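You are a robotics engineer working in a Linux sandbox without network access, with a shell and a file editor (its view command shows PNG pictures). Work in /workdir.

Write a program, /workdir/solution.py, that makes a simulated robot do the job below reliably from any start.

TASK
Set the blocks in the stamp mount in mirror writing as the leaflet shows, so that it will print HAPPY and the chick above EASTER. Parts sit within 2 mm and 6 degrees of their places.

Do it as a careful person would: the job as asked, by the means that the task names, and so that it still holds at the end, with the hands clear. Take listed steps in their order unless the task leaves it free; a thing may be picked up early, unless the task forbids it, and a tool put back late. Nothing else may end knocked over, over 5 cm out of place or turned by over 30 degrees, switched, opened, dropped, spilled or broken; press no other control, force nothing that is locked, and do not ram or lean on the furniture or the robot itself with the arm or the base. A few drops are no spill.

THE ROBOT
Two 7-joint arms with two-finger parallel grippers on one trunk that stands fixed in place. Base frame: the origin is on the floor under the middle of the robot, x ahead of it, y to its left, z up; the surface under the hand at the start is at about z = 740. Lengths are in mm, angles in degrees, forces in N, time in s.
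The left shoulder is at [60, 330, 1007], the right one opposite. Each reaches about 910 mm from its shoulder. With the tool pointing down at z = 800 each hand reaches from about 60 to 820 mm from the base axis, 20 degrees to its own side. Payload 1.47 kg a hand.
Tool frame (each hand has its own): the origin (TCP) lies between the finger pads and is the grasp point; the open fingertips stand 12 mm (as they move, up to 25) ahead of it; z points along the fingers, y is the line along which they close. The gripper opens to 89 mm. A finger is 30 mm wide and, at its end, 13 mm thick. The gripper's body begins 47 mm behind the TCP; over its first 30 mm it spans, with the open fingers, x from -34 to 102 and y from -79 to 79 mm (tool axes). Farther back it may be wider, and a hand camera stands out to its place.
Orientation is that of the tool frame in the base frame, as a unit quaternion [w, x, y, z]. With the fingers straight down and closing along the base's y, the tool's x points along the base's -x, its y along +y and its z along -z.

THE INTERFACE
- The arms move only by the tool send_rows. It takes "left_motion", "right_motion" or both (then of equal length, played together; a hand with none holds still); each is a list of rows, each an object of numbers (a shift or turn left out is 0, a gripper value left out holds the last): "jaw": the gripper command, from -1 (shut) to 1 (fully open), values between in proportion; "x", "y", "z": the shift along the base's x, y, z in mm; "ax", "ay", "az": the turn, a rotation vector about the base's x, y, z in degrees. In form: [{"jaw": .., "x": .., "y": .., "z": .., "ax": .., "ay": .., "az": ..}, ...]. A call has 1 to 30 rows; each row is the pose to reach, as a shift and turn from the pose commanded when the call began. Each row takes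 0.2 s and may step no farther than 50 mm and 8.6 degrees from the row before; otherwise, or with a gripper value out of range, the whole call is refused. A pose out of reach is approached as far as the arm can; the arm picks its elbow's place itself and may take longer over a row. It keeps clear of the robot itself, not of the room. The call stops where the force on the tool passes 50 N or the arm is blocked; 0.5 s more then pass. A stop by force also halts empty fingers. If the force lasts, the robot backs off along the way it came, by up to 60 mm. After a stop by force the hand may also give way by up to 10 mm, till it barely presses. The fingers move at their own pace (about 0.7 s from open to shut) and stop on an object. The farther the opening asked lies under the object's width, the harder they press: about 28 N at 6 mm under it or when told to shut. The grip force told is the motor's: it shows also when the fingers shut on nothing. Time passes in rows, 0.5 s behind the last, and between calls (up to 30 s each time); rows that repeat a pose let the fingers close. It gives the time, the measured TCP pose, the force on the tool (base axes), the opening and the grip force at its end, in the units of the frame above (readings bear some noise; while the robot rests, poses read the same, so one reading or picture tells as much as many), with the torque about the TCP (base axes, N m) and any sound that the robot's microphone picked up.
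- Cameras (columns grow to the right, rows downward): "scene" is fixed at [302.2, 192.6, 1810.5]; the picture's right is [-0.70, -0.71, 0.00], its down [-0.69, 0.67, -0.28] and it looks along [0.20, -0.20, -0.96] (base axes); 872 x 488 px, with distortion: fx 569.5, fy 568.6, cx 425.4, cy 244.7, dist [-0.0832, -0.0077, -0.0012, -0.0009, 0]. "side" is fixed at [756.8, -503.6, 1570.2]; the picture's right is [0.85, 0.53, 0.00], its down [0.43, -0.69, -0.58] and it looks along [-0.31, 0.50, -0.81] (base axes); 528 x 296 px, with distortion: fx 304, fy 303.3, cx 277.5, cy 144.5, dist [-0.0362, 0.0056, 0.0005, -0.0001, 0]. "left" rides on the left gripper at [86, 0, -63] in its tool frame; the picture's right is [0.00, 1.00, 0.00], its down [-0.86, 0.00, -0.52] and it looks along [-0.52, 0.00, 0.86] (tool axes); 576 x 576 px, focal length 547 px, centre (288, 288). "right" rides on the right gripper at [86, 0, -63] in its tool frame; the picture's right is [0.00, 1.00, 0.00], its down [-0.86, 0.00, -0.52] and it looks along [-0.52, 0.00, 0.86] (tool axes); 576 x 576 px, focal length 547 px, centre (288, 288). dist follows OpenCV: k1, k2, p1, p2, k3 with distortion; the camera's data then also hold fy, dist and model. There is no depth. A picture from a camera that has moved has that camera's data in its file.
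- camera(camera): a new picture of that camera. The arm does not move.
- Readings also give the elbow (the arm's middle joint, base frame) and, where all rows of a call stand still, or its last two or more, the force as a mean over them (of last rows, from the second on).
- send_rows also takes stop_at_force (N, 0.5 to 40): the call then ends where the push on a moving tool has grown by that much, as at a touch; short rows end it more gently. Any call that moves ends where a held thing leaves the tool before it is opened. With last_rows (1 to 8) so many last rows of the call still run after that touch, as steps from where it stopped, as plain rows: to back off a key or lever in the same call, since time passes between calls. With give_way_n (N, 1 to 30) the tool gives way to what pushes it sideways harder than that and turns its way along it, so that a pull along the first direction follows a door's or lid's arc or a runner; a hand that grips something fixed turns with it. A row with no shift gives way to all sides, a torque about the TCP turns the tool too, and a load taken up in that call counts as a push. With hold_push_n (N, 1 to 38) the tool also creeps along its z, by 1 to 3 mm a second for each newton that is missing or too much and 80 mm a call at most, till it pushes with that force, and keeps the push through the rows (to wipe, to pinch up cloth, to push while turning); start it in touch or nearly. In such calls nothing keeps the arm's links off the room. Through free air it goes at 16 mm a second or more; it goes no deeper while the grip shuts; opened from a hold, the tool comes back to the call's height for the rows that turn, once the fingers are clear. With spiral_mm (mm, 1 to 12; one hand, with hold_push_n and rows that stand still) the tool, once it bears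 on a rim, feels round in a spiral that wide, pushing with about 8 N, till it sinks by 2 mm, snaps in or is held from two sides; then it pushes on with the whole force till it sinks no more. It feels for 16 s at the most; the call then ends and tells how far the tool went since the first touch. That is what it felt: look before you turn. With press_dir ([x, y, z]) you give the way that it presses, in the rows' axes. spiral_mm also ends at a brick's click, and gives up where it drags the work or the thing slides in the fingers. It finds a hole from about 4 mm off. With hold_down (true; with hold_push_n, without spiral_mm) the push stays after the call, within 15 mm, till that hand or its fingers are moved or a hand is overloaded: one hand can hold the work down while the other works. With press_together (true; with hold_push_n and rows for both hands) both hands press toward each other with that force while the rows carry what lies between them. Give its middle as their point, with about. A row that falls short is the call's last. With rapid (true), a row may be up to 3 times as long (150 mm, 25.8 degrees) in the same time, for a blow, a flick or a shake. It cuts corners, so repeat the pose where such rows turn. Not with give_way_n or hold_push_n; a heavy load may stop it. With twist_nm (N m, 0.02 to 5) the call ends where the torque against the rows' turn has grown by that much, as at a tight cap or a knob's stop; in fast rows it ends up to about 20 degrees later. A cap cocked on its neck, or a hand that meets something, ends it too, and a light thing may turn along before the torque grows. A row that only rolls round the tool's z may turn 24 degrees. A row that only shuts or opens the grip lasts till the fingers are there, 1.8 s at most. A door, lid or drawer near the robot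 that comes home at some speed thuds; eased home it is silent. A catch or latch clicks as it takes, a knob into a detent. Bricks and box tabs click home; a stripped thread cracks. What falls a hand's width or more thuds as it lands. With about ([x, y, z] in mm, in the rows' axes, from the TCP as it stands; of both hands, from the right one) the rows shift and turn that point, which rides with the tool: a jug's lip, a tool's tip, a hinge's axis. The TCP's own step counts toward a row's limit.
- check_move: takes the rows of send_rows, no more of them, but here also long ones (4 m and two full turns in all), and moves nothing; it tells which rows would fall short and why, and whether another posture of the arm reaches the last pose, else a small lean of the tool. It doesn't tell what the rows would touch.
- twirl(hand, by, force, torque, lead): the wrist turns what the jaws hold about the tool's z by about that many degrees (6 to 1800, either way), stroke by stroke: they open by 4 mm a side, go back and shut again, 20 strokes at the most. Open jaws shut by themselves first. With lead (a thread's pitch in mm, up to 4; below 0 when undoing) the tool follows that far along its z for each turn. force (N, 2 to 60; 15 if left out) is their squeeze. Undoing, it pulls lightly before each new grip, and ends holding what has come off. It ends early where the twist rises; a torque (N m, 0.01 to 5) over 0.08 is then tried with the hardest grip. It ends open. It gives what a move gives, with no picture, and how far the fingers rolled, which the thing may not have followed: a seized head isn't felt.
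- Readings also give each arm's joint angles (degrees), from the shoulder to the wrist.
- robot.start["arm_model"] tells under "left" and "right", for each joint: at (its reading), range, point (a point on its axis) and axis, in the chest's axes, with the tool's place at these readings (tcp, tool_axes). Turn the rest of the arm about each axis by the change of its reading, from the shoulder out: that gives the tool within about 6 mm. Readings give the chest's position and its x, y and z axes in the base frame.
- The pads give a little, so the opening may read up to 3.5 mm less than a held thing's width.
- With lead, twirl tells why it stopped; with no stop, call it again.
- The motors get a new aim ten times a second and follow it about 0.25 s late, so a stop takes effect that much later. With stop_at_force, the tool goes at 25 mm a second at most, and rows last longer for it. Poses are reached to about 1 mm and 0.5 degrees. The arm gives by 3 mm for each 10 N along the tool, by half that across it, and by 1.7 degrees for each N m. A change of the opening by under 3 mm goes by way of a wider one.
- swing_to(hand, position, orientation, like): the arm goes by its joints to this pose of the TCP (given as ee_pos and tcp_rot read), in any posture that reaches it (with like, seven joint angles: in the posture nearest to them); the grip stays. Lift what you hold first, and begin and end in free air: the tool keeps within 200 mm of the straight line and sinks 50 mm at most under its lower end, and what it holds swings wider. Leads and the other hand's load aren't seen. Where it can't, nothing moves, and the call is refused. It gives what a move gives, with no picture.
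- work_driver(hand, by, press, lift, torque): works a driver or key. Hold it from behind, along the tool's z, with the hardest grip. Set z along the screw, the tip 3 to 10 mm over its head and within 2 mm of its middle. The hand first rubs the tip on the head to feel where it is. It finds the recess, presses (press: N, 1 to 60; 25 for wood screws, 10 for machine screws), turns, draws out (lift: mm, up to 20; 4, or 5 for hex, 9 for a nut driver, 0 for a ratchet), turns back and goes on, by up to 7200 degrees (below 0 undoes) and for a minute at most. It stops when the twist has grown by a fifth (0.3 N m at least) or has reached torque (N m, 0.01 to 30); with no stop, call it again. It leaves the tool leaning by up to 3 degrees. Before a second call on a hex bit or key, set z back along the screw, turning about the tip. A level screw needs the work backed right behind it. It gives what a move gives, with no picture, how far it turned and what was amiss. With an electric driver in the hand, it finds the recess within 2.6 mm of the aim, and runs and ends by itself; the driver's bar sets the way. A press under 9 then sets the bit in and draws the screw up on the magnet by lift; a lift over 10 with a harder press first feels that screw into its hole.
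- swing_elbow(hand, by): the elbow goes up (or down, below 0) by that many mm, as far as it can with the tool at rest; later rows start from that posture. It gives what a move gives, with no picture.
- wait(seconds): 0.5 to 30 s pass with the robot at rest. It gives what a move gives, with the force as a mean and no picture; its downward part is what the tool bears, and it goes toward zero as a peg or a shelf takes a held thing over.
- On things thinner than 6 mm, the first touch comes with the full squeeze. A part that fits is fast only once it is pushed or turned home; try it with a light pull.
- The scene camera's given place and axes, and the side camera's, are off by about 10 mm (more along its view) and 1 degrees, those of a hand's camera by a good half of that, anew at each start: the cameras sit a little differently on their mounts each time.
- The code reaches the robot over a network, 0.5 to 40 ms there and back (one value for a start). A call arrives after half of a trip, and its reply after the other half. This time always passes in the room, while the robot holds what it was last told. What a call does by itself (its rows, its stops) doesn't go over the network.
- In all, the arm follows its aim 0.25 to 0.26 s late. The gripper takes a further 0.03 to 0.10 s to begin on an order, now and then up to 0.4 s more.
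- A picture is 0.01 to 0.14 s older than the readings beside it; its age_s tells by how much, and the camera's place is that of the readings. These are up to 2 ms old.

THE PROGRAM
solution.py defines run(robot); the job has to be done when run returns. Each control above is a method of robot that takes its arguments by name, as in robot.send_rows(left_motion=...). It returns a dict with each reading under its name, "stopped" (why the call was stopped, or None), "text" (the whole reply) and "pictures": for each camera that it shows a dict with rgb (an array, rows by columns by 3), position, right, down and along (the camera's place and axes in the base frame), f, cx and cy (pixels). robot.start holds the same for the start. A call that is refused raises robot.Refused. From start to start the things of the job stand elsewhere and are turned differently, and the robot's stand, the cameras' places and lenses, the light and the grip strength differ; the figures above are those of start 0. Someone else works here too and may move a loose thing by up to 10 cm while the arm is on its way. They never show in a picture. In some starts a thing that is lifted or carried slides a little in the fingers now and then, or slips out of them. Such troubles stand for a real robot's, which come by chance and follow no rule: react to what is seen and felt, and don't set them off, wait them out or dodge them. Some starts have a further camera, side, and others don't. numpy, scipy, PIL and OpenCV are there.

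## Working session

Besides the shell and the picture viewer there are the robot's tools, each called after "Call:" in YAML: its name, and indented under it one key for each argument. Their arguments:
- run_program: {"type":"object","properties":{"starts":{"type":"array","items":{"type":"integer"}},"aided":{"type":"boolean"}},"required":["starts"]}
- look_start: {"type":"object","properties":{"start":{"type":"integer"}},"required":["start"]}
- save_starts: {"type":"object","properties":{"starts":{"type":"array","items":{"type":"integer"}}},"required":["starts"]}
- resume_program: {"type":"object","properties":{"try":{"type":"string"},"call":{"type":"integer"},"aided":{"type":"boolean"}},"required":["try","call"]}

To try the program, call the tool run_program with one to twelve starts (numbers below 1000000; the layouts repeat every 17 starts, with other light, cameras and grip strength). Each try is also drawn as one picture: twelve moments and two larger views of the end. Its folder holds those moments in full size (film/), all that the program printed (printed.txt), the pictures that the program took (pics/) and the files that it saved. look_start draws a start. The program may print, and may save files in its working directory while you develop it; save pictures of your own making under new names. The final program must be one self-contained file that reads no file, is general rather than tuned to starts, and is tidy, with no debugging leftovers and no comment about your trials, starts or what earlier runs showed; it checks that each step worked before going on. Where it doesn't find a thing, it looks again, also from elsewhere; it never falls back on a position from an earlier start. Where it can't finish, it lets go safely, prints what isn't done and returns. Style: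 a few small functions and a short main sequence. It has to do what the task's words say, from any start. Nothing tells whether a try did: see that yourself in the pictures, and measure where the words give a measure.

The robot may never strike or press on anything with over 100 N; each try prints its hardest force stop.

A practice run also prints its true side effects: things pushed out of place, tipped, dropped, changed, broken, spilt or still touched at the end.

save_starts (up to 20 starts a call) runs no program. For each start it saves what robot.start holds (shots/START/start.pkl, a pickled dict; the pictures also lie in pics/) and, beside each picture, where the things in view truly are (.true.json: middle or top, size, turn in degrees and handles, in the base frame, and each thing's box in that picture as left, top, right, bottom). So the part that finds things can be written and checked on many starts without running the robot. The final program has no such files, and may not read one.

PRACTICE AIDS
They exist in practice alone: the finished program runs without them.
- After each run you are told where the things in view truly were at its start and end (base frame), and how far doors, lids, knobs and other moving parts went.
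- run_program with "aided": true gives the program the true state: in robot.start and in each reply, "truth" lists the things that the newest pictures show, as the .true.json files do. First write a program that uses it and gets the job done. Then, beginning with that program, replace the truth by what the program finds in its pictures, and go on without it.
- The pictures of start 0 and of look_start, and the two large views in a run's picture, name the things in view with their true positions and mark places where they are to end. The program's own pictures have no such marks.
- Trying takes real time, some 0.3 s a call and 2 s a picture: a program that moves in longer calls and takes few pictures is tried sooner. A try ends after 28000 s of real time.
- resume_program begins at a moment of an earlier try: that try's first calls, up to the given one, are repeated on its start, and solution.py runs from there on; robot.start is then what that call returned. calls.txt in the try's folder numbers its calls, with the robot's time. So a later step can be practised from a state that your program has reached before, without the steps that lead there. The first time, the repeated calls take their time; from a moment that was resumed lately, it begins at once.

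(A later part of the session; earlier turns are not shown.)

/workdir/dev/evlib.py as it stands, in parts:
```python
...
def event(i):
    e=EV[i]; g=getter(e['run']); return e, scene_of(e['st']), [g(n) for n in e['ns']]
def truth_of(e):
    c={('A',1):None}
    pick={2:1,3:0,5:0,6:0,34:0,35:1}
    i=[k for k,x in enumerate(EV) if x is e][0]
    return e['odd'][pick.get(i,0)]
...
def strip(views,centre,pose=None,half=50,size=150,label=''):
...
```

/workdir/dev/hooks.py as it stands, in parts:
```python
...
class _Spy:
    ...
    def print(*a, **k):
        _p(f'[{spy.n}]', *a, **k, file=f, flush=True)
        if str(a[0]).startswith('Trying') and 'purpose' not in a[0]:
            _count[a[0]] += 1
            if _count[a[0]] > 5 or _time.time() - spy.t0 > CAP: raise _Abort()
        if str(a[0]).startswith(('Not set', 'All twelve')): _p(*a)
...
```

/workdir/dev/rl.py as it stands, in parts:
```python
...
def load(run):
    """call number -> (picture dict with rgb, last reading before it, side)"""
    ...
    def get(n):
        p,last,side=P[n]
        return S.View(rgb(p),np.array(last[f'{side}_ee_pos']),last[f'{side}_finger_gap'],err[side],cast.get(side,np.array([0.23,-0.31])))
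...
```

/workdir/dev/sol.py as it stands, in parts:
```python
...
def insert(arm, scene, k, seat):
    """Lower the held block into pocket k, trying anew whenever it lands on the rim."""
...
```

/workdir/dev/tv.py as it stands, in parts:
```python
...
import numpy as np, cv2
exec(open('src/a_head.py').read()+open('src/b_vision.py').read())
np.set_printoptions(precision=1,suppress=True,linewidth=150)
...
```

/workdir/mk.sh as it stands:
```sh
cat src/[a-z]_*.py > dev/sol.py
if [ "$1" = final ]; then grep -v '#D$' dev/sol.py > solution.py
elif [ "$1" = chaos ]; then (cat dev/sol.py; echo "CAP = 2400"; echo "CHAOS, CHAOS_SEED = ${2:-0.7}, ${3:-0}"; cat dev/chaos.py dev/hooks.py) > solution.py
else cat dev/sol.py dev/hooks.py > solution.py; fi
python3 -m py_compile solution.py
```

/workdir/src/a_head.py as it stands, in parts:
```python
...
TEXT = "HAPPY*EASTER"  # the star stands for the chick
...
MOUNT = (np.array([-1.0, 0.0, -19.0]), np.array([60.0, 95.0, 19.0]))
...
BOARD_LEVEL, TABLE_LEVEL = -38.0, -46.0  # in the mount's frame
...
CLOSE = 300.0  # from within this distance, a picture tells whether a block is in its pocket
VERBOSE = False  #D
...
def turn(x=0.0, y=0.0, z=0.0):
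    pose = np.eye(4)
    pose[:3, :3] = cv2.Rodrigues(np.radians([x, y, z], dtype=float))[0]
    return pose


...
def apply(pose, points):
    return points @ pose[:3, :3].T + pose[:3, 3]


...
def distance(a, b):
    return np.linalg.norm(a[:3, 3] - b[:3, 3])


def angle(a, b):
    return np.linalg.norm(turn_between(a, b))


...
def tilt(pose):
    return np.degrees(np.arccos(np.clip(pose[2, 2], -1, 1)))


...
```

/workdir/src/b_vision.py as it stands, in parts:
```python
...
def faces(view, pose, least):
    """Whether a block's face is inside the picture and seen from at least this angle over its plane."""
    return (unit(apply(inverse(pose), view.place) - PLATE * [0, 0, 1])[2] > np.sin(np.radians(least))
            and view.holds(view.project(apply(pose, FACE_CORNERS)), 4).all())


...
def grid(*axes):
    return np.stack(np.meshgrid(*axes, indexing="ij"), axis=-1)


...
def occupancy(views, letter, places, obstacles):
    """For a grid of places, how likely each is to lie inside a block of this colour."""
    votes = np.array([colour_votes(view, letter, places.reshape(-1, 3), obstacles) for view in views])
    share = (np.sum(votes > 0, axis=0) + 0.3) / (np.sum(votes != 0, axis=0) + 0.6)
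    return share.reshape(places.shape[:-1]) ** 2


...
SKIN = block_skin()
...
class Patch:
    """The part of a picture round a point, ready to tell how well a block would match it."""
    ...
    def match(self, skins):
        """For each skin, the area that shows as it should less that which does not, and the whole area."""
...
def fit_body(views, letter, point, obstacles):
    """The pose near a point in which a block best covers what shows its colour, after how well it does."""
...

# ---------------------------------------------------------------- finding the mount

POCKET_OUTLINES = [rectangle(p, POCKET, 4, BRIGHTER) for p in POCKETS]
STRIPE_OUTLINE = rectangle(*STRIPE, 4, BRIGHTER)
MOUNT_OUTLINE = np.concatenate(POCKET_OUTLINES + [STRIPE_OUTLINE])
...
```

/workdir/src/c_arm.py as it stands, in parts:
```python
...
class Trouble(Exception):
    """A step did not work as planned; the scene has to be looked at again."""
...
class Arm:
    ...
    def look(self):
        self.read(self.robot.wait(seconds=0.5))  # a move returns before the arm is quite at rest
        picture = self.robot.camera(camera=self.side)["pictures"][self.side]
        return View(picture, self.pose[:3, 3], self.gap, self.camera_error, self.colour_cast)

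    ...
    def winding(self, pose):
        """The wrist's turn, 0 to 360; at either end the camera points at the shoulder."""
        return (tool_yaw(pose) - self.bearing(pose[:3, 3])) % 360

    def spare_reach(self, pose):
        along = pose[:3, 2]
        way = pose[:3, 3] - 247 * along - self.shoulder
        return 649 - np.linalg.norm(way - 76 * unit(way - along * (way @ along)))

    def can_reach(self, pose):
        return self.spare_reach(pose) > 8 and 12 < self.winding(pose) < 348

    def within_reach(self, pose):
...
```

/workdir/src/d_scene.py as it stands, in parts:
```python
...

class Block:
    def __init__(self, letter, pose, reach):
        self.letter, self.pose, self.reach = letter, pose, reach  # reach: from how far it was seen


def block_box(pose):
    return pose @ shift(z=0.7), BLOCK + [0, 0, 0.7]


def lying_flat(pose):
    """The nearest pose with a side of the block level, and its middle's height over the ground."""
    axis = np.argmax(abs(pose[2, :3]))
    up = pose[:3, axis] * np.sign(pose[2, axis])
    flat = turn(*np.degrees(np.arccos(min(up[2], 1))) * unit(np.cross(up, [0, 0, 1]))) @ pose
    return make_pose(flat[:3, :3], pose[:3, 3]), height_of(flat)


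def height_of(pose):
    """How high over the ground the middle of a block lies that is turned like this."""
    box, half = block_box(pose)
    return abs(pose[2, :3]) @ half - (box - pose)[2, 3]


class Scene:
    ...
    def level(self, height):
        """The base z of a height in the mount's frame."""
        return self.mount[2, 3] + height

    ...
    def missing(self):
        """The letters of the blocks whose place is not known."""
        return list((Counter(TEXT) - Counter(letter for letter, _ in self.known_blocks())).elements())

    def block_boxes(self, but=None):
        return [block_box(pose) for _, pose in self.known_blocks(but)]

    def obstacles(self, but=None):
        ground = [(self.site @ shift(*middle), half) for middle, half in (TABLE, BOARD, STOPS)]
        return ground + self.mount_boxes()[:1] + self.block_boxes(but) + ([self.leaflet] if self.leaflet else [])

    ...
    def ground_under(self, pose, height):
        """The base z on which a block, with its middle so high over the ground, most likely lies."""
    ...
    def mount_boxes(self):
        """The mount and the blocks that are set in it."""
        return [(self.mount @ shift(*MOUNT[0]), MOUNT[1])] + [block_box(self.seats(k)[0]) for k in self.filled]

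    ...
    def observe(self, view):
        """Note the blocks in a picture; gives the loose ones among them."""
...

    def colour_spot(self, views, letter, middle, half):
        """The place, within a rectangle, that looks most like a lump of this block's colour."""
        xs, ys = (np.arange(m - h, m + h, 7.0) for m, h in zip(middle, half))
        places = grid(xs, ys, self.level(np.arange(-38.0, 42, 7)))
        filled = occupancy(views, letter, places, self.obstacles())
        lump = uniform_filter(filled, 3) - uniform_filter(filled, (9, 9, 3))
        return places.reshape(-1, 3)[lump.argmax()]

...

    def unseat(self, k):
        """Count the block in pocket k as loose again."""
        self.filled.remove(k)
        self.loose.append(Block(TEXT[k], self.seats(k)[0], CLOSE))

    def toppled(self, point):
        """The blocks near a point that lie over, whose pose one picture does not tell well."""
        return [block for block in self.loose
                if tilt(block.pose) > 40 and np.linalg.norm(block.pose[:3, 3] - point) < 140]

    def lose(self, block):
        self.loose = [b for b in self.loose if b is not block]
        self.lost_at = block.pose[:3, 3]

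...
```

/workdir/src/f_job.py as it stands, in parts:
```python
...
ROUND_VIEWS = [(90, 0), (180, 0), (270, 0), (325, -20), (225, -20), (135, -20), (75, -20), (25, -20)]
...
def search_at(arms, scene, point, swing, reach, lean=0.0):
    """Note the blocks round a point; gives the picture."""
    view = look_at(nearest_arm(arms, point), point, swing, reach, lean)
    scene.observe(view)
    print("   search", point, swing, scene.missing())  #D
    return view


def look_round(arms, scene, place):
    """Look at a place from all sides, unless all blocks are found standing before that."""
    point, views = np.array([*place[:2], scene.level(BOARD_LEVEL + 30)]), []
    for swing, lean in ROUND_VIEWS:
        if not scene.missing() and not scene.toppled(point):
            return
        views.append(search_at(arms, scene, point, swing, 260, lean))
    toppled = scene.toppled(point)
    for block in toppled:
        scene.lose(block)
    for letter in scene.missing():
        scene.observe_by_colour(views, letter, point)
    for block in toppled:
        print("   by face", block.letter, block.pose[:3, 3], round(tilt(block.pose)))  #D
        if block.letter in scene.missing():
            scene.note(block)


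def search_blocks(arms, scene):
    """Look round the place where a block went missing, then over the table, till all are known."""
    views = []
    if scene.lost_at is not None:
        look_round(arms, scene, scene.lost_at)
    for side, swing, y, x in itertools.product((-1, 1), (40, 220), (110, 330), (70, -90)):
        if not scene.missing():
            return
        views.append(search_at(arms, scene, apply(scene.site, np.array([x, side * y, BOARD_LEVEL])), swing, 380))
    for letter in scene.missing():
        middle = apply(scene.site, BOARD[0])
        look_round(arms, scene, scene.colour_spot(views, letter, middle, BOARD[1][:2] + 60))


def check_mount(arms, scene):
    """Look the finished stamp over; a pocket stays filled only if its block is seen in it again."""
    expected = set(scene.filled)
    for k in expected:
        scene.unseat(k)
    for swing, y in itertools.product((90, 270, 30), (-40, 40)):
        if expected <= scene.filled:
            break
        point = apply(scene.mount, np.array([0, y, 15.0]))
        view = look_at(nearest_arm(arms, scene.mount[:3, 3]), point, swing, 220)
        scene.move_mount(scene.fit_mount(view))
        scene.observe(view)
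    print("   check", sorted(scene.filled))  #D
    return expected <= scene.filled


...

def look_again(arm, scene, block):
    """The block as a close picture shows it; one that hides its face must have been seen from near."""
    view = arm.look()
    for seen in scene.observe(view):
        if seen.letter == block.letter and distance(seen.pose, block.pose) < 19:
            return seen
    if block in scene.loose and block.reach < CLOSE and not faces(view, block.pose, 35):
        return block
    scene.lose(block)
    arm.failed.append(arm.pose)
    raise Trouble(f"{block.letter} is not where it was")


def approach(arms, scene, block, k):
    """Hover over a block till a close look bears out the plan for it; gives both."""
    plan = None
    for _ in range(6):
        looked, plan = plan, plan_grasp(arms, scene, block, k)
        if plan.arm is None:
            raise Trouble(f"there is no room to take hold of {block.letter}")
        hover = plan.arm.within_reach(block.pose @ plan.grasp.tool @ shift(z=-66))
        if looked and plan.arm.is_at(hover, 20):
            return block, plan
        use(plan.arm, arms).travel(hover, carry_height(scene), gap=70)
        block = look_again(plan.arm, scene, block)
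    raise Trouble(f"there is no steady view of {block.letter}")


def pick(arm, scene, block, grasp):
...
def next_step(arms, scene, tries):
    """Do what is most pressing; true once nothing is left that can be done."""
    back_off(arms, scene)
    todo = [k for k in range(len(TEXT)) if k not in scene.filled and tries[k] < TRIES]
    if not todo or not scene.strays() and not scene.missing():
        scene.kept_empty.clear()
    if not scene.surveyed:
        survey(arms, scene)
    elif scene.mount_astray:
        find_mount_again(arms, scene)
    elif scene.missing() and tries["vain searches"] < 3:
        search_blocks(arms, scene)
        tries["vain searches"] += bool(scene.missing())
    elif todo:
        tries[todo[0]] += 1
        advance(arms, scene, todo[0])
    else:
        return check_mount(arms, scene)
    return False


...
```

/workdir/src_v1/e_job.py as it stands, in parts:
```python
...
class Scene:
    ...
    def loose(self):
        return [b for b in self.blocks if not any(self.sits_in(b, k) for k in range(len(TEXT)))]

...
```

View /workdir/start0/pics/000_scene.png

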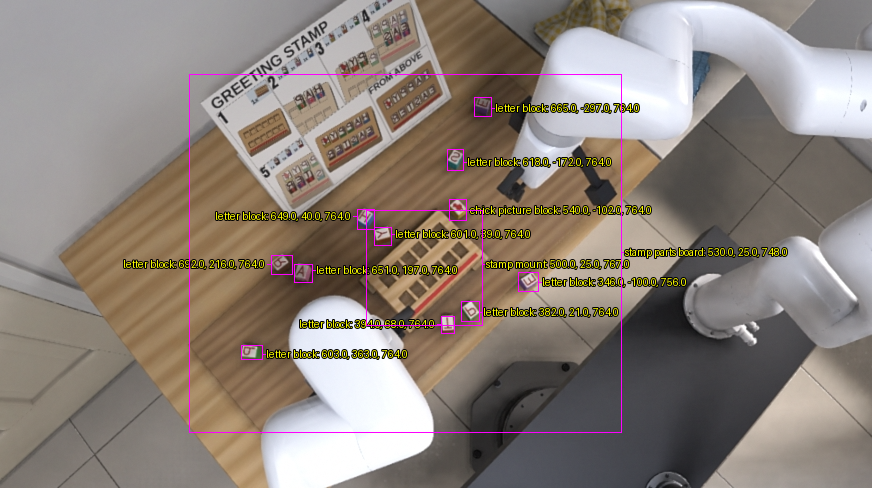

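```bash
cd /workdir && cat dev/rl.py; python3 - <<'E'
import sys; sys.path.insert(0,'dev')
import pickle, numpy as np
L=pickle.load(open('runs/015_start0/log.pkl','rb'))
for n,name,kw,rep in L[508:527]:
    print(n,name,rep.get('left_ee_pos'),rep.get('right_ee_pos'),rep.get('left_elbow'),rep.get('right_elbow'),rep.get('stopped'), rep['text'][:200].replace('\n',' | ') if n in (521,522) else '')
E
```

```text
import pickle, glob, os, cv2, numpy as np
def load(run):
    """call number -> (picture dict with rgb, last reading before it, side)"""
    L=pickle.load(open(f'{run}/log.pkl','rb'))
    files=sorted((f for f in glob.glob(f'{run}/pics/*.png') if not os.path.basename(f).startswith('000_')), key=lambda f:int(os.path.basename(f).split('_')[0]))
    cams=[e for e in L if e[1]=='camera']
    files=files[len(files)-len(cams):]
    out={}; last=None; i=0
    for n,name,k,r in L:
        if name=='camera':
            p=dict(r['pictures'][k['camera']]); p['file']=files[i]; i+=1
            out[n]=(p,last,k['camera'])
        elif 'left_ee_pos' in r: last=r
    return L,out
def rgb(p):
    p=dict(p); p['rgb']=cv2.imread(p['file'])[...,::-1].copy(); return p
def views(run, S):
    """call number -> function giving a View made with module S"""
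    import re
    L,P=load(run)
    f=run+'/debug.txt' if os.path.exists(run+'/debug.txt') else run+'/printed.txt'
    err={s:np.array([float(x) for x in e.split()]) for s,e in re.findall(r'calibrated (\w+) \[([^\]]*)\]',open(f).read())}
    cast={s:np.array([float(x) for x in e.split()]) for s,e in re.findall(r'cast (\w+) \[([^\]]*)\]',open(f).read())}
    def get(n):
        p,last,side=P[n]
        return S.View(rgb(p),np.array(last[f'{side}_ee_pos']),last[f'{side}_finger_gap'],err[side],cast.get(side,np.array([0.23,-0.31])))
    return L,P,get
509 camera None None None None None 
510 send_rows [309.7, 450.1, 980.2] [340.9, -207.8, 912.0] [-80.9, 278.9, 1265.6] [-96.0, -391.7, 1256.8] None 
511 wait [309.6, 450.0, 980.2] [340.8, -207.9, 912.2] [-79.1, 280.3, 1267.5] [-96.0, -391.7, 1256.8] None 
512 camera None None None None None 
513 send_rows [309.7, 450.0, 980.2] [309.6, -450.0, 980.1] [-79.1, 280.3, 1267.5] [-94.4, -321.4, 1262.3] None 
514 swing_to [309.6, 450.0, 980.1] [310.0, -450.3, 979.4] [-79.1, 280.3, 1267.5] [-76.4, -282.2, 1265.4] None 
515 send_rows [399.5, -166.4, 869.7] [309.8, -450.3, 979.7] [234.1, 191.5, 1205.8] [-81.9, -282.8, 1265.8] None 
516 send_rows [406.5, -223.0, 860.4] [309.8, -450.4, 979.6] [234.8, 144.2, 1165.9] [-81.9, -282.8, 1265.8] None 
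517 swing_elbow [406.8, -223.3, 859.9] [309.7, -450.0, 979.8] [202.5, 135.6, 1180.8] [-81.9, -282.8, 1265.8] None 
518 send_rows [406.4, -222.9, 850.3] [309.6, -450.0, 979.8] [206.6, 135.6, 1176.7] [-81.9, -282.8, 1265.8] None 
519 wait [406.6, -222.9, 850.5] [309.6, -450.0, 979.8] [206.6, 135.6, 1176.7] [-81.9, -282.8, 1265.8] None 
520 camera None None None None None 
521 send_rows [406.1, -223.9, 859.9] [309.6, -450.0, 979.8] [205.1, 134.3, 1177.5] [-81.9, -282.8, 1265.8] None t: 879.0 | left_ee_pos: [406.1, -223.9, 859.9] | left_tcp_rot: [0.189, -0.334, 0.923, 0.018] | left_ft_force: [0.9, 0.0, -0.1] | left_torque: [0.0, 0.01, -0.01] | left_finger_gap: 69.7 | left_gripper_force: 0.2 | l
522 send_rows [399.7, -229.0, 860.5] [309.6, -450.1, 979.8] [196.7, 126.7, 1170.7] [-81.9, -282.8, 1265.8] None t: 880.1 | left_ee_pos: [399.7, -229.0, 860.5] | left_tcp_rot: [0.218, -0.282, 0.933, 0.042] | left_ft_force: [-0.6, 0.0, -0.7] | left_torque: [0.03, 0.01, 0.01] | left_finger_gap: 69.7 | left_gripper_force: 0.0 | 
523 send_rows [399.7, -229.0, 860.3] [309.7, -450.0, 979.8] [196.7, 126.7, 1170.7] [-81.9, -282.8, 1265.8] None 
524 send_rows [399.7, -229.0, 860.3] [309.7, -450.0, 979.8] [196.7, 126.7, 1170.7] [-81.9, -282.8, 1265.8] None 
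525 send_rows [399.7, -229.0, 860.3] [309.7, -450.0, 979.8] [196.7, 126.7, 1170.7] [-81.9, -282.8, 1265.8] None 
526 send_rows [399.7, -229.0, 860.3] [309.7, -450.0, 979.8] [196.7, 126.7, 1170.7] [-81.9, -282.8, 1265.8] None 
527 send_rows [399.7, -229.0, 860.3] [309.7, -450.0, 979.8] [196.7, 126.7, 1170.7] [-81.9, -282.8, 1265.8] None 
```

```bash
cd /workdir && python3 - <<'E'
import pickle, numpy as np, glob
from scipy.spatial.transform import Rotation as R
np.set_printoptions(precision=0,suppress=True)
for d in sorted(glob.glob('runs/01[2-5]_*')):
    L=pickle.load(open(d+'/log.pkl','rb'))
    out=[]
    for side,s in (('left',1),('right',-1)):
        P=np.array([r[side+'_ee_pos'] for _,_,_,r in L if side+'_ee_pos' in r]); Q=np.array([r[side+'_tcp_rot'] for _,_,_,r in L if side+'_ee_pos' in r])
        M=R.from_quat(Q[:,[1,2,3,0]]).as_matrix(); Wp=P-247*M[:,:,2]
        i=np.argmin(s*P[:,1]); j=np.argmin(s*Wp[:,1]); out+= [P[i],Wp[j]]
    m=[l for l in open(d+'/debug.txt') if 'calibrated' in l]
    print(d,*out, m[0].split(']')[2] if m else '')
E
```

```text
runs/012_start2 [ 475. -165.  929.] [ 475. -164. 1176.] [608.  97. 860.] [ 609.   98. 1104.]  [450.95 -75.08 785.8 
runs/012_start3 [429. -11. 929.] [ 232.  -20. 1179.] [ 323.  154. 1011.] [ 322.  154. 1258.]  [401.14  75.23 786.02
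runs/012_start6 [ 424. -165.  928.] [ 424. -165. 1175.] [ 324.   25. 1005.] [ 232.   29. 1180.]  [400.67 -74.9  786.06
runs/012_start7 [ 528. -209.  790.] [ 529. -210. 1037.] [562. 136. 899.] [ 563.  137. 1146.]  [401.33 -75.15 786.11
runs/012_start9 [ 527. -111.  927.] [ 333. -127. 1179.] [ 416.   74. 1008.] [ 340.   85. 1183.]  [501.02 -24.6  785.49
runs/013_start10 [ 528. -163.  926.] [ 329. -168. 1180.] [413.  19. 999.] [ 348.   35. 1176.]  [500.98 -74.92 785.94
runs/013_start11 [ 579. -109.  928.] [ 391. -135. 1181.] [ 463.   72. 1026.] [ 392.   91. 1200.]  [550.72 -24.79 786.07
runs/013_start12 [ 579. -110.  928.] [ 391. -136. 1178.] [ 472.   74. 1000.] [ 403.   89. 1174.]  [551.04 -24.88 785.43
runs/013_start8 [530. -60. 928.] [ 341.  -84. 1182.] [422. 114. 996.] [ 343.  125. 1173.]  [500.73  25.12 785.66
runs/014_start13 [480.  -8. 929.] [ 289.  -34. 1182.] [429. 261. 819.] [ 429.  261. 1105.]  [450.78  74.99 786.43
runs/014_start14 [ 507. -194.  926.] [ 325. -212. 1179.] [413.   3. 815.] [ 360.    5. 1184.]  [ 500.89 -124.68  785.61
runs/014_start15 [ 474. -164.  928.] [ 475. -166. 1175.] [376.  22. 995.] [ 302.   39. 1171.]  [451.05 -75.02 785.94
runs/014_start16 [ 561. -145.  929.] [ 385. -179. 1180.] [ 478.   25. 1006.] [ 414.   44. 1180.]  [550.75 -75.06 786.37
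runs/015_start0 [ 400. -229.  860.] [ 305. -279. 1083.] [601. 185. 786.] [ 542.  163. 1145.]  [501.    25.31 785.97
runs/015_start1 [588. -26. 858.] [ 344.  -47. 1173.] [412. 163. 995.] [ 326.  169. 1174.]  [500.76  74.91 785.85
runs/015_start4 [ 330. -249.  861.] [ 220. -298. 1055.] [387.  74. 910.] [ 378.  158. 1141.]  [400.85 -25.05 786.12
runs/015_start5 [ 430. -106.  916.] [ 560. -144. 1032.] [370. 108. 857.] [ 464.  141. 1141.]  [400.72 -24.75 785.61
```

```bash
cd /workdir && cp -r src src_v4 && python3 - <<'E'
import sys; sys.path.insert(0,'dev'); from ed import *
sub('src/c_arm.py','''        return self.spare_reach(pose) > 8 and 12 < self.winding(pose) < 348
''','''        """Whether length and wrist allow a pose, and it is clear of the other arm's resting place."""
        across = max(-self.sign * (pose[1, 3] - back * pose[1, 2]) for back in (0, 300))
        return self.spare_reach(pose) > 8 and 12 < self.winding(pose) < 348 and across < 205
''')
cut('src/d_scene.py','class Block:','def block_box','''class Block:
    def __init__(self, letter, pose, reach, outlined=False):
        self.letter, self.pose = letter, pose
        self.reach = reach  # from how far it was seen
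        self.outlined = outlined  # whether it has been looked at from all round

    def is_unsure(self):
        """Whether it lies over; one picture does not tell such a block's pose well."""
        return tilt(self.pose) > 35 and not self.outlined


def better_sighting(old, new):
    """Of two sightings of a block, the older if it is the surer one and the newer agrees with it."""
    gap = distance(old.pose, new.pose)
    if old.outlined and new.is_unsure() and gap < 7 and old.pose[:3, 2] @ new.pose[:3, 2] > 0.8:
        if old.pose[:3, 1] @ new.pose[:3, 1] < 0:  # an outline does not tell a letter's head from its foot
            old.pose = old.pose @ turn(z=180)
        return old
    return old if old.reach < 0.8 * new.reach and gap < 0.025 * new.reach else new


''')
cut('src/d_scene.py','    def colour_spot','    def unseat','''    def colour_spot(self, views, letter):
        """The place on the table or the mount that looks most like a block of this colour, if any does."""
        places = grid(np.arange(-190.0, 300, 7), np.arange(-500.0, 500, 7), [-33.0, -24.0])
        places[np.all(abs(places - MOUNT[0])[..., :2] < MOUNT[1][:2] + 5, axis=-1), 2] += 45
        places = apply(self.site, places)
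        filled = occupancy(views, letter, places, self.obstacles()).mean(axis=2)
        lump = uniform_filter(filled, 3) - uniform_filter(filled, 9)
        print("   spot", letter, places.mean(axis=2).reshape(-1, 3)[lump.argmax()], round(lump.max(), 2))  #D
        return places.mean(axis=2).reshape(-1, 3)[lump.argmax()] if lump.max() > 0.2 else None

    def observe_by_colour(self, views, letter, point):
        """Note a block at a point from its outline in several pictures, whichever way it lies."""
        score, pose = fit_body(views, letter, point, self.mount_boxes()[:1] + self.block_boxes())
        print("   by colour", letter, point, round(score, 2), pose is not None and (pose[:3, 3], round(tilt(pose))))  #D
        if score > 0.4:
            flat, height = lying_flat(pose)
            flat[2, 3] = self.ground_under(pose, height) + height
            pose = flat if angle(pose, flat) < 7 and distance(pose, flat) < 3 else pose
            self.note(Block(letter, pose, CLOSE / 2, outlined=True))
        return score > 0.4

    def observe_round(self, views, point):
        """Note the blocks that lie over near a point, from pictures that were taken all round it."""
        for block in self.toppled(point):
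            self.lose(block)
            if not self.observe_by_colour(views, block.letter, block.pose[:3, 3]):
                self.note(Block(block.letter, block.pose, block.reach, outlined=True))
        for letter in self.missing():
            spot = self.colour_spot(views, letter)
            if spot is not None and np.linalg.norm((spot - point)[:2]) < ROUND:
                self.observe_by_colour(views, letter, spot)

    def note(self, block, fresh=()):
        """Put a sighting in the place of older ones, and forget a twin that is one too many."""
        for old in [b for b in self.loose if distance(b.pose, block.pose) < 19]:
            self.loose.remove(old)
            if old.letter == block.letter:
                block = better_sighting(old, block)
        self.loose.append(block)
        twins = [b for b in self.loose if b.letter == block.letter]
        if len(twins) + sum(TEXT[i] == block.letter for i in self.filled) > TEXT.count(block.letter):
            self.loose.remove(min(twins, key=lambda b: (b is block, b in fresh, distance(b.pose, block.pose))))
        return block

''')
cut('src/d_scene.py','    def toppled','    def lose','''    def toppled(self, point):
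        return [block for block in self.loose
                if block.is_unsure() and np.linalg.norm((block.pose[:3, 3] - point)[:2]) < ROUND]

''')
sub('src/a_head.py','''
VERBOSE''','''ROUND = 110.0  # so far from its middle, a look from all round shows how a block lies

VERBOSE''')
cut('src/f_job.py','def look_round','def check_mount','''def look_round(arms, scene, place):
    """Look at a place from all sides, unless all blocks are found standing before that; gives the pictures."""
    point, views = np.array([*place[:2], scene.level(BOARD_LEVEL + 30)]), []
    for block in scene.toppled(point):
        scene.lose(block)
    for swing, lean in ROUND_VIEWS:
        if not scene.missing() and not scene.toppled(point):
            return views
        views.append(search_at(arms, scene, point, swing, 260, lean))
    scene.observe_round(views, point)
    return views


def follow_colours(arms, scene, views):
    """Look round the places at which these pictures show the colour of a missing block."""
    for letter in scene.missing():
        spot = scene.colour_spot(views, letter) if views and letter in scene.missing() else None
        if spot is not None:
            look_round(arms, scene, spot)


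def search_blocks(arms, scene):
    """Look round the place where a block went missing, then over the table, till all are known."""
    views = [] if scene.lost_at is None else look_round(arms, scene, scene.lost_at)
    follow_colours(arms, scene, views)
    for side, swing, y, x in itertools.product((-1, 1), (40, 220), (110, 330), (70, -90)):
        if scene.missing():
            point = apply(scene.site, np.array([x, side * y, BOARD_LEVEL]))
            views.append(search_at(arms, scene, point, swing, 380))
    follow_colours(arms, scene, views)


''')
cut('src/f_job.py','def look_again','def approach','''def look_again(arm, scene, block):
    """The block as a close picture shows it: by its face, or by its colour if it was seen from near."""
    view = arm.look()
    for seen in scene.observe(view):
        if seen.letter == block.letter and distance(seen.pose, block.pose) < 19:
            return seen
    if (block in scene.loose and block.reach < CLOSE and (block.outlined or not faces(view, block.pose, 35))
            and shows_body(view, block.letter, block.pose, scene.mount_boxes()[:1] + scene.block_boxes(block))):
        return block
    scene.lose(block)
    arm.failed.append(arm.pose)
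    raise Trouble(f"{block.letter} is not where it was")


''')
sub('src/f_job.py','''        block = look_again(plan.arm, scene, block)
''','''        block = look_again(plan.arm, scene, block)
        if block.is_unsure():
            raise Trouble(f"{block.letter} lies over")
''')
sub('src/f_job.py','''    elif todo:
        tries[todo[0]] += 1''','''    elif any(block.is_unsure() for block in scene.loose):
        look_round(arms, scene, max(scene.loose, key=Block.is_unsure).pose[:3, 3])
    elif todo:
        tries[todo[0]] += 1''')
sub('src/b_vision.py','''

# ---------------------------------------------------------------- finding the mount
''','''

def shows_body(view, letter, pose, obstacles):
    """Whether the picture does not speak against a block of this colour at this pose."""
    (score,), (area,) = Patch(view, letter, pose[:3, 3], obstacles).match(apply(pose, SKIN)[None])
    print("   body", letter, round(score / max(area, 1), 2))  #D
    return score > -0.05 * area


# ---------------------------------------------------------------- finding the mount
''')
E
sh mk.sh; cat > dev/t_spot.py <<'E'
import sys,time; sys.path.insert(0,'dev')
from evlib import *
import io, contextlib
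for i in [int(a) for a in sys.argv[1:] if a[0]!='-']:
    e,s,vs=event(i); t=truth_of(e); t0=time.time()
    f=io.StringIO()
    with contextlib.redirect_stdout(f): mid=s.colour_spot(vs,e['letter'])
    line=f.getvalue().strip(); t1=time.time()-t0
    others=[]
    for L in set(TEXT)-{e['letter']}-set(s.missing()):
        f=io.StringIO()
        with contextlib.redirect_stdout(f): s.colour_spot(vs,L)
        others.append((float(f.getvalue().split()[-1]),L))
    print(i,line,'err',None if mid is None else mid-t['centre'],'off',round(np.linalg.norm((e['point']-t['centre'])[:2])),round(t1,1),'false',sorted(others)[::-1][:2])
E
python3 dev/t_spot.py 0 1 2 3 4 5 6 7 8 9 16 17 18 20 23 25 26 27 31 33 34 35 39 40
```

```text
0 spot H [611.94 -19.63 757.13] 0.66 err [-2.06  5.37 -0.87] off 44 0.3 false [(0.39, 'A'), (0.35, 'E')]
1 spot A [485.95 141.31 757.7 ] 0.56 err [ 3.95  2.31 -7.3 ] off 56 0.4 false [(0.35, 'P'), (0.3, 'Y')]
2 spot A [486.13 141.18 757.7 ] 0.52 err [ 4.13  2.18 -7.3 ] off 88 0.5 false [(0.37, 'E'), (0.29, 'Y')]
3 spot P [667.73 155.26 757.27] 0.68 err [ 7.73  1.26 -0.73] off 1 0.3 false [(0.28, 'E'), (0.27, 'R')]
4 spot A [485.94 141.19 757.7 ] 0.48 err [ 3.94  2.19 -7.3 ] off 91 0.4 false [(0.37, 'E'), (0.31, 'S')]
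5 spot * [ 436.68 -208.88  757.26] 0.48 err [ 0.68  1.12 -3.74] off 218 0.4 false [(0.41, 'E'), (0.32, 'S')]
6 spot * [ 436.68 -208.88  757.26] 0.62 err [ 0.68  1.12 -3.74] off 4 0.4 false [(0.4, 'S'), (0.31, 'H')]
7 spot H [562.67 -89.11 757.24] 0.71 err [-3.33  2.89 -6.76] off 54 0.5 false [(0.33, 'E'), (0.29, 'S')]
8 spot * [710.09 106.53 756.6 ] 0.48 err [0.09 1.53 0.6 ] off 176 0.4 false [(0.35, 'T'), (0.33, 'A')]
9 spot * [710.09 106.53 756.6 ] 0.65 err [0.09 1.53 0.6 ] off 8 0.2 false [(0.36, 'A'), (0.33, 'P')]
16 spot Y [ 336.7  -167.8   757.96] 0.47 err [ 2.7   3.2  -0.04] off 93 0.4 false [(0.34, 'R'), (0.34, 'E')]
17 spot * [434.86 133.05 757.39] 0.69 err [-0.14 -1.95 -6.61] off 89 0.4 false [(0.33, 'E'), (0.31, 'R')]
18 spot * [441.92 210.04 757.32] 0.65 err [ 0.92 -5.96 -0.68] off 1 0.5 false [(0.34, 'Y'), (0.32, 'A')]
20 spot * [434.95 245.05 757.33] 0.65 err [-2.05  1.05 -3.67] off 4 0.5 false [(0.32, 'A'), (0.24, 'Y')]
23 spot T [491.21 -56.28 757.28] 0.62 err [ 0.21  0.72 -0.72] off 45 0.4 false [(0.29, 'R'), (0.26, 'E')]
25 spot E [399.89 -27.74 802.63] 0.53 err [-1.11 -1.74 -9.37] off 5 0.3 false [(0.33, 'R'), (0.24, 'T')]
26 spot R [393.33 126.33 757.56] 0.46 err [ 7.33  0.33 -0.44] off 82 0.3 false [(0.24, 'T'), (0.22, 'A')]
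27 spot R [393.31 119.33 757.57] 0.44 err [ 7.31 -6.67 -0.43] off 3 0.4 false [(0.26, 'A'), (0.19, 'T')]
31 spot P [533.23 -55.94 756.49] 0.66 err [-0.77 -1.94 -1.51] off 74 0.5 false [(0.42, 'E'), (0.32, 'Y')]
33 spot E [ 407.33 -167.79  756.9 ] 0.65 err [-0.67 -2.79 -1.1 ] off 52 0.3 false [(0.28, 'T'), (0.27, 'S')]
34 spot E [ 400.82 -167.77  756.93] 0.6 err [-7.18 -2.77 -1.07] off 113 0.3 false [(0.29, 'T'), (0.2, 'R')]
35 spot S [400.85 -83.83 802.04] 0.59 err [-0.15  0.17 -8.96] off 32 0.4 false [(0.3, 'E'), (0.29, 'T')]
39 spot R [385.93  97.98 757.34] 0.5 err [10.93 -0.02 -0.66] off 55 0.4 false [(0.22, 'T'), (0.18, 'A')]
40 spot R [378.94  90.96 757.36] 0.5 err [ 3.94 -7.04 -0.64] off 7 0.5 false [(0.23, 'T'), (0.21, 'A')]
```

```bash
cd /workdir && python3 - <<'E'
import sys; sys.path.insert(0,'dev'); from ed import *
sub('src/b_vision.py','''    share = (np.sum(votes > 0, axis=0) + 0.3) / (np.sum(votes != 0, axis=0) + 0.6)
''','''    share = np.sum(votes > 0, axis=0) / (np.sum(votes != 0, axis=0) + 0.5)
''')
E
sh mk.sh; python3 dev/t_spot.py 0 1 2 3 4 5 6 7 8 9 16 17 18 20 23 25 26 27 31 33 34 35 39 40
```

```text
0 spot H [611.94 -19.63 757.13] 0.64 err [-2.06  5.37 -0.87] off 44 0.3 false [(0.36, 'A'), (0.32, 'E')]
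1 spot A [485.95 141.31 757.7 ] 0.53 err [ 3.95  2.31 -7.3 ] off 56 0.6 false [(0.32, 'P'), (0.29, 'E')]
2 spot A [486.13 141.18 757.7 ] 0.49 err [ 4.13  2.18 -7.3 ] off 88 0.3 false [(0.35, 'E'), (0.19, 'S')]
3 spot P [667.73 155.26 757.27] 0.65 err [ 7.73  1.26 -0.73] off 1 0.4 false [(0.26, 'E'), (0.23, 'A')]
4 spot A [485.94 141.19 757.7 ] 0.45 err [ 3.94  2.19 -7.3 ] off 91 0.3 false [(0.32, 'E'), (0.21, 'S')]
5 spot * [ 436.68 -208.88  757.26] 0.43 err [ 0.68  1.12 -3.74] off 218 0.3 false [(0.37, 'E'), (0.22, 'S')]
6 spot * [ 436.68 -208.88  757.26] 0.59 err [ 0.68  1.12 -3.74] off 4 0.3 false [(0.38, 'S'), (0.28, 'H')]
7 spot H [562.67 -89.11 757.24] 0.68 err [-3.33  2.89 -6.76] off 54 0.5 false [(0.3, 'E'), (0.24, 'T')]
8 spot * [710.09 106.53 756.6 ] 0.49 err [0.09 1.53 0.6 ] off 176 0.7 false [(0.33, 'T'), (0.24, 'S')]
9 spot * [710.09 106.53 756.6 ] 0.65 err [0.09 1.53 0.6 ] off 8 0.2 false [(0.32, 'P'), (0.3, 'S')]
16 spot Y [ 336.7  -167.8   757.96] 0.45 err [ 2.7   3.2  -0.04] off 93 0.4 false [(0.33, 'E'), (0.25, 'R')]
17 spot * [434.86 133.05 757.39] 0.66 err [-0.14 -1.95 -6.61] off 89 0.5 false [(0.28, 'R'), (0.26, 'S')]
18 spot * [441.92 210.04 757.32] 0.63 err [ 0.92 -5.96 -0.68] off 1 0.4 false [(0.27, 'Y'), (0.27, 'A')]
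20 spot * [434.95 245.05 757.33] 0.62 err [-2.05  1.05 -3.67] off 4 0.3 false [(0.27, 'A'), (0.21, 'Y')]
23 spot T [491.21 -56.28 757.28] 0.59 err [ 0.21  0.72 -0.72] off 45 0.3 false [(0.26, 'R'), (0.16, 'A')]
25 spot E [399.89 -27.74 802.63] 0.57 err [-1.11 -1.74 -9.37] off 5 0.3 false [(0.25, 'R'), (0.16, 'T')]
26 spot R [393.33 126.33 757.56] 0.44 err [ 7.33  0.33 -0.44] off 82 0.3 false [(0.15, 'A'), (0.13, 'T')]
27 spot R [393.31 119.33 757.57] 0.42 err [ 7.31 -6.67 -0.43] off 3 0.5 false [(0.19, 'A'), (0.08, 'T')]
31 spot P [533.23 -55.94 756.49] 0.63 err [-0.77 -1.94 -1.51] off 74 0.3 false [(0.39, 'E'), (0.3, 'S')]
33 spot E [ 407.33 -167.79  756.9 ] 0.62 err [-0.67 -2.79 -1.1 ] off 52 0.4 false [(0.21, 'T'), (0.21, 'S')]
34 spot E [ 407.82 -167.75  756.9 ] 0.57 err [-0.18 -2.75 -1.1 ] off 113 0.4 false [(0.22, 'T'), (0.12, 'P')]
35 spot S [400.85 -83.83 802.04] 0.62 err [-0.15  0.17 -8.96] off 32 0.3 false [(0.22, 'T'), (0.15, 'E')]
39 spot R [385.93  97.98 757.34] 0.49 err [10.93 -0.02 -0.66] off 55 0.4 false [(0.12, 'T'), (0.09, 'P')]
40 spot R [378.94  90.96 757.36] 0.49 err [ 3.94 -7.04 -0.64] off 7 0.3 false [(0.12, 'T'), (0.12, 'A')]
```

```bash
cd /workdir && sed -i 's/if lump.max() > 0.2 else None/if lump.max() > 0.25 else None/' src/d_scene.py && sh mk.sh chaos 0.7 0
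```

```text
(no output)
```

Call:
run_program:
  starts: [0,1,4,5]
  aided: true

```text
start 0: the program ran to its end; ended at 1468 s after 860 calls; force stops 0; side effects: none; picture: runs/016_start0/film.png
truly, at the start (base frame, mm): letter block middle [649.0, 40.0, 764.0], turned 15.0 degrees; letter block middle [651.0, 197.0, 764.0], turned -146.0 degrees; letter block middle [382.0, 21.0, 764.0], turned 82.0 degrees; letter block middle [603.0, 363.0, 764.0], turned -49.0 degrees; letter block middle [601.0, 39.0, 764.0], turned -28.0 degrees; chick picture block middle [540.0, -102.0, 764.0], turned -92.0 degrees; letter block middle [346.0, -100.0, 756.0], turned 169.0 degrees; letter block middle [501.0, 224.0, 764.0], turned -60.0 degrees; letter block middle [618.0, -172.0, 764.0], turned 17.0 degrees; letter block middle [394.0, 68.0, 764.0], turned 51.0 degrees; letter block middle [665.0, -297.0, 764.0], turned 117.0 degrees; letter block middle [692.0, 216.0, 764.0], turned -4.0 degrees; stamp mount middle [500.0, 25.0, 767.0], turned -90.0 degrees; stamp parts board middle [530.0, 25.0, 748.0], turned -90.0 degrees
truly, at the end (base frame, mm): letter block middle [528.0, -45.0, 789.0], turned 90.0 degrees; letter block middle [475.0, -18.0, 789.0], turned -90.0 degrees; letter block middle [527.0, 36.0, 789.0], turned -90.0 degrees; letter block middle [527.0, 10.0, 789.0], turned -90.0 degrees; letter block middle [527.0, 63.0, 789.0], turned -90.0 degrees; chick picture block middle [527.0, 90.0, 789.0], turned -90.0 degrees; letter block middle [475.0, -44.0, 789.0], turned -90.0 degrees; letter block middle [527.0, -17.0, 789.0], turned -90.0 degrees; letter block middle [475.0, 10.0, 789.0], turned 89.0 degrees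; letter block middle [475.0, 37.0, 789.0], turned -90.0 degrees; letter block middle [450.0, -155.0, 764.0], turned 0.0 degrees; letter block middle [693.0, 215.0, 764.0], turned -4.0 degrees; stamp mount middle [500.0, 23.0, 767.0], turned -90.0 degrees; stamp parts board middle [531.0, 24.0, 748.0], turned -90.0 degrees
ABORTED

start 1: the program ran to its end; ended at 811 s after 523 calls; force stops 0; side effects: none; picture: runs/016_start1/film.png
truly, at the start (base frame, mm): letter block middle [598.0, -83.0, 764.0], turned -63.0 degrees; letter block middle [414.0, 387.0, 764.0], turned -168.0 degrees; letter block middle [403.0, 0.0, 764.0], turned 166.0 degrees; letter block middle [634.0, 157.0, 764.0], turned -21.0 degrees; letter block middle [593.0, -23.0, 764.0], turned 12.0 degrees; chick picture block middle [616.0, 26.0, 764.0], turned -166.0 degrees; letter block middle [368.0, 80.0, 764.0], turned 12.0 degrees; letter block middle [471.0, 345.0, 764.0], turned 86.0 degrees; letter block middle [409.0, -82.0, 764.0], turned -95.0 degrees; letter block middle [550.0, 330.0, 764.0], turned -76.0 degrees; letter block middle [463.0, -117.0, 764.0], turned -137.0 degrees; letter block middle [438.0, 296.0, 764.0], turned 109.0 degrees; stamp mount middle [500.0, 75.0, 767.0], turned -90.0 degrees; stamp parts board middle [530.0, 75.0, 748.0], turned -90.0 degrees
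truly, at the end (base frame, mm): letter block middle [528.0, 7.0, 789.0], turned 90.0 degrees; letter block middle [476.0, 35.0, 789.0], turned -90.0 degrees; letter block middle [528.0, 89.0, 789.0], turned -90.0 degrees; letter block middle [528.0, 62.0, 789.0], turned -90.0 degrees; letter block middle [527.0, 115.0, 789.0], turned -90.0 degrees; chick picture block middle [528.0, 143.0, 789.0], turned -90.0 degrees; letter block middle [476.0, 116.0, 789.0], turned -90.0 degrees; letter block middle [527.0, 34.0, 789.0], turned -90.0 degrees; letter block middle [476.0, 62.0, 789.0], turned 91.0 degrees; letter block middle [475.0, 89.0, 789.0], turned -90.0 degrees; letter block middle [475.0, 7.0, 789.0], turned -90.0 degrees; letter block middle [475.0, 142.0, 789.0], turned -90.0 degrees; blue t-shirt middle [460.0, -638.0, 763.0]; checked napkin middle [665.0, -601.0, 755.0]
All twelve blocks are set.

start 4: the program ran to its end; ended at 1069 s after 641 calls; force stops 0; side effects: none; picture: runs/016_start4/film.png
truly, at the start (base frame, mm): letter block middle [457.0, -362.0, 764.0], turned 24.0 degrees; letter block middle [561.0, 67.0, 764.0], turned -26.0 degrees; letter block middle [533.0, -34.0, 764.0], turned 53.0 degrees; letter block middle [271.0, 239.0, 764.0], turned -124.0 degrees; letter block middle [278.0, -268.0, 764.0], turned -128.0 degrees; chick picture block middle [472.0, 297.0, 764.0], turned -18.0 degrees; letter block middle [507.0, -344.0, 764.0], turned -7.0 degrees; letter block middle [351.0, 178.0, 764.0], turned -36.0 degrees; letter block middle [516.0, -204.0, 764.0], turned -79.0 degrees; letter block middle [505.0, -92.0, 764.0], turned 145.0 degrees; letter block middle [573.0, -106.0, 764.0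], turned 46.0 degrees; letter block middle [374.0, 300.0, 764.0], turned -41.0 degrees; stamp mount middle [400.0, -25.0, 767.0], turned -90.0 degrees; stamp parts board middle [430.0, -25.0, 748.0], turned -90.0 degrees; stamp leaflet middle [756.0, -127.0, 873.0], turned -93.0 degrees
truly, at the end (base frame, mm): letter block middle [427.0, -93.0, 789.0], turned -90.0 degrees; letter block middle [374.0, -66.0, 789.0], turned -90.0 degrees; letter block middle [426.0, -12.0, 789.0], turned -90.0 degrees; letter block middle [427.0, -39.0, 789.0], turned -90.0 degrees; letter block middle [426.0, 15.0, 789.0], turned -91.0 degrees; chick picture block middle [426.0, 42.0, 789.0], turned -90.0 degrees; letter block middle [485.0, -158.0, 764.0], turned -59.0 degrees; letter block middle [426.0, -66.0, 789.0], turned -90.0 degrees; letter block middle [375.0, -39.0, 789.0], turned -89.0 degrees; letter block middle [505.0, -92.0, 764.0], turned 145.0 degrees; letter block middle [374.0, -93.0, 789.0], turned -90.0 degrees; letter block middle [374.0, 300.0, 764.0], turned -41.0 degrees; stamp mount middle [400.0, -26.0, 767.0], turned -90.0 degrees; stamp parts board middle [430.0, -25.0, 748.0], turned -90.0 degrees; stamp leaflet middle [756.0, -127.0, 873.0], turned -93.0 degrees
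ABORTED

start 5: the program ran to its end; ended at 958 s after 597 calls; force stops 0; side effects: none; picture: runs/016_start5/film.png
truly, at the start (base frame, mm): letter block middle [471.0, -326.0, 764.0], turned -87.0 degrees; letter block middle [583.0, 89.0, 764.0], turned -6.0 degrees; letter block middle [575.0, -81.0, 764.0], turned 79.0 degrees; letter block middle [269.0, -11.0, 764.0], turned -178.0 degrees; letter block middle [480.0, -285.0, 764.0], turned -22.0 degrees; chick picture block middle [566.0, -167.0, 764.0], turned 51.0 degrees; letter block middle [541.0, -337.0, 764.0], turned 123.0 degrees; letter block middle [369.0, 108.0, 764.0], turned 120.0 degrees; letter block middle [585.0, -260.0, 764.0], turned -165.0 degrees; letter block middle [440.0, 320.0, 764.0], turned 3.0 degrees; letter block middle [508.0, -134.0, 764.0], turned 152.0 degrees; letter block middle [262.0, 303.0, 764.0], turned 176.0 degrees; stamp mount middle [400.0, -25.0, 767.0], turned -90.0 degrees; stamp parts board middle [430.0, -25.0, 748.0], turned -90.0 degrees
truly, at the end (base frame, mm): letter block middle [427.0, -91.0, 789.0], turned 90.0 degrees; letter block middle [427.0, -65.0, 789.0], turned -90.0 degrees; letter block middle [427.0, -11.0, 789.0], turned -90.0 degrees; letter block middle [426.0, -37.0, 789.0], turned -89.0 degrees; letter block middle [427.0, 16.0, 789.0], turned -90.0 degrees; chick picture block middle [427.0, 43.0, 789.0], turned -90.0 degrees; letter block middle [375.0, -91.0, 789.0], turned -90.0 degrees; letter block middle [374.0, -64.0, 789.0], turned -90.0 degrees; letter block middle [374.0, -38.0, 789.0], turned -89.0 degrees; letter block middle [374.0, -10.0, 789.0], turned -90.0 degrees; letter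 block middle [374.0, 16.0, 789.0], turned -90.0 degrees; letter block middle [262.0, 303.0, 764.0], turned 176.0 degrees; stamp mount middle [399.0, -24.0, 767.0], turned -90.0 degrees; stamp parts board middle [430.0, -25.0, 748.0], turned -90.0 degrees
ABORTED
```

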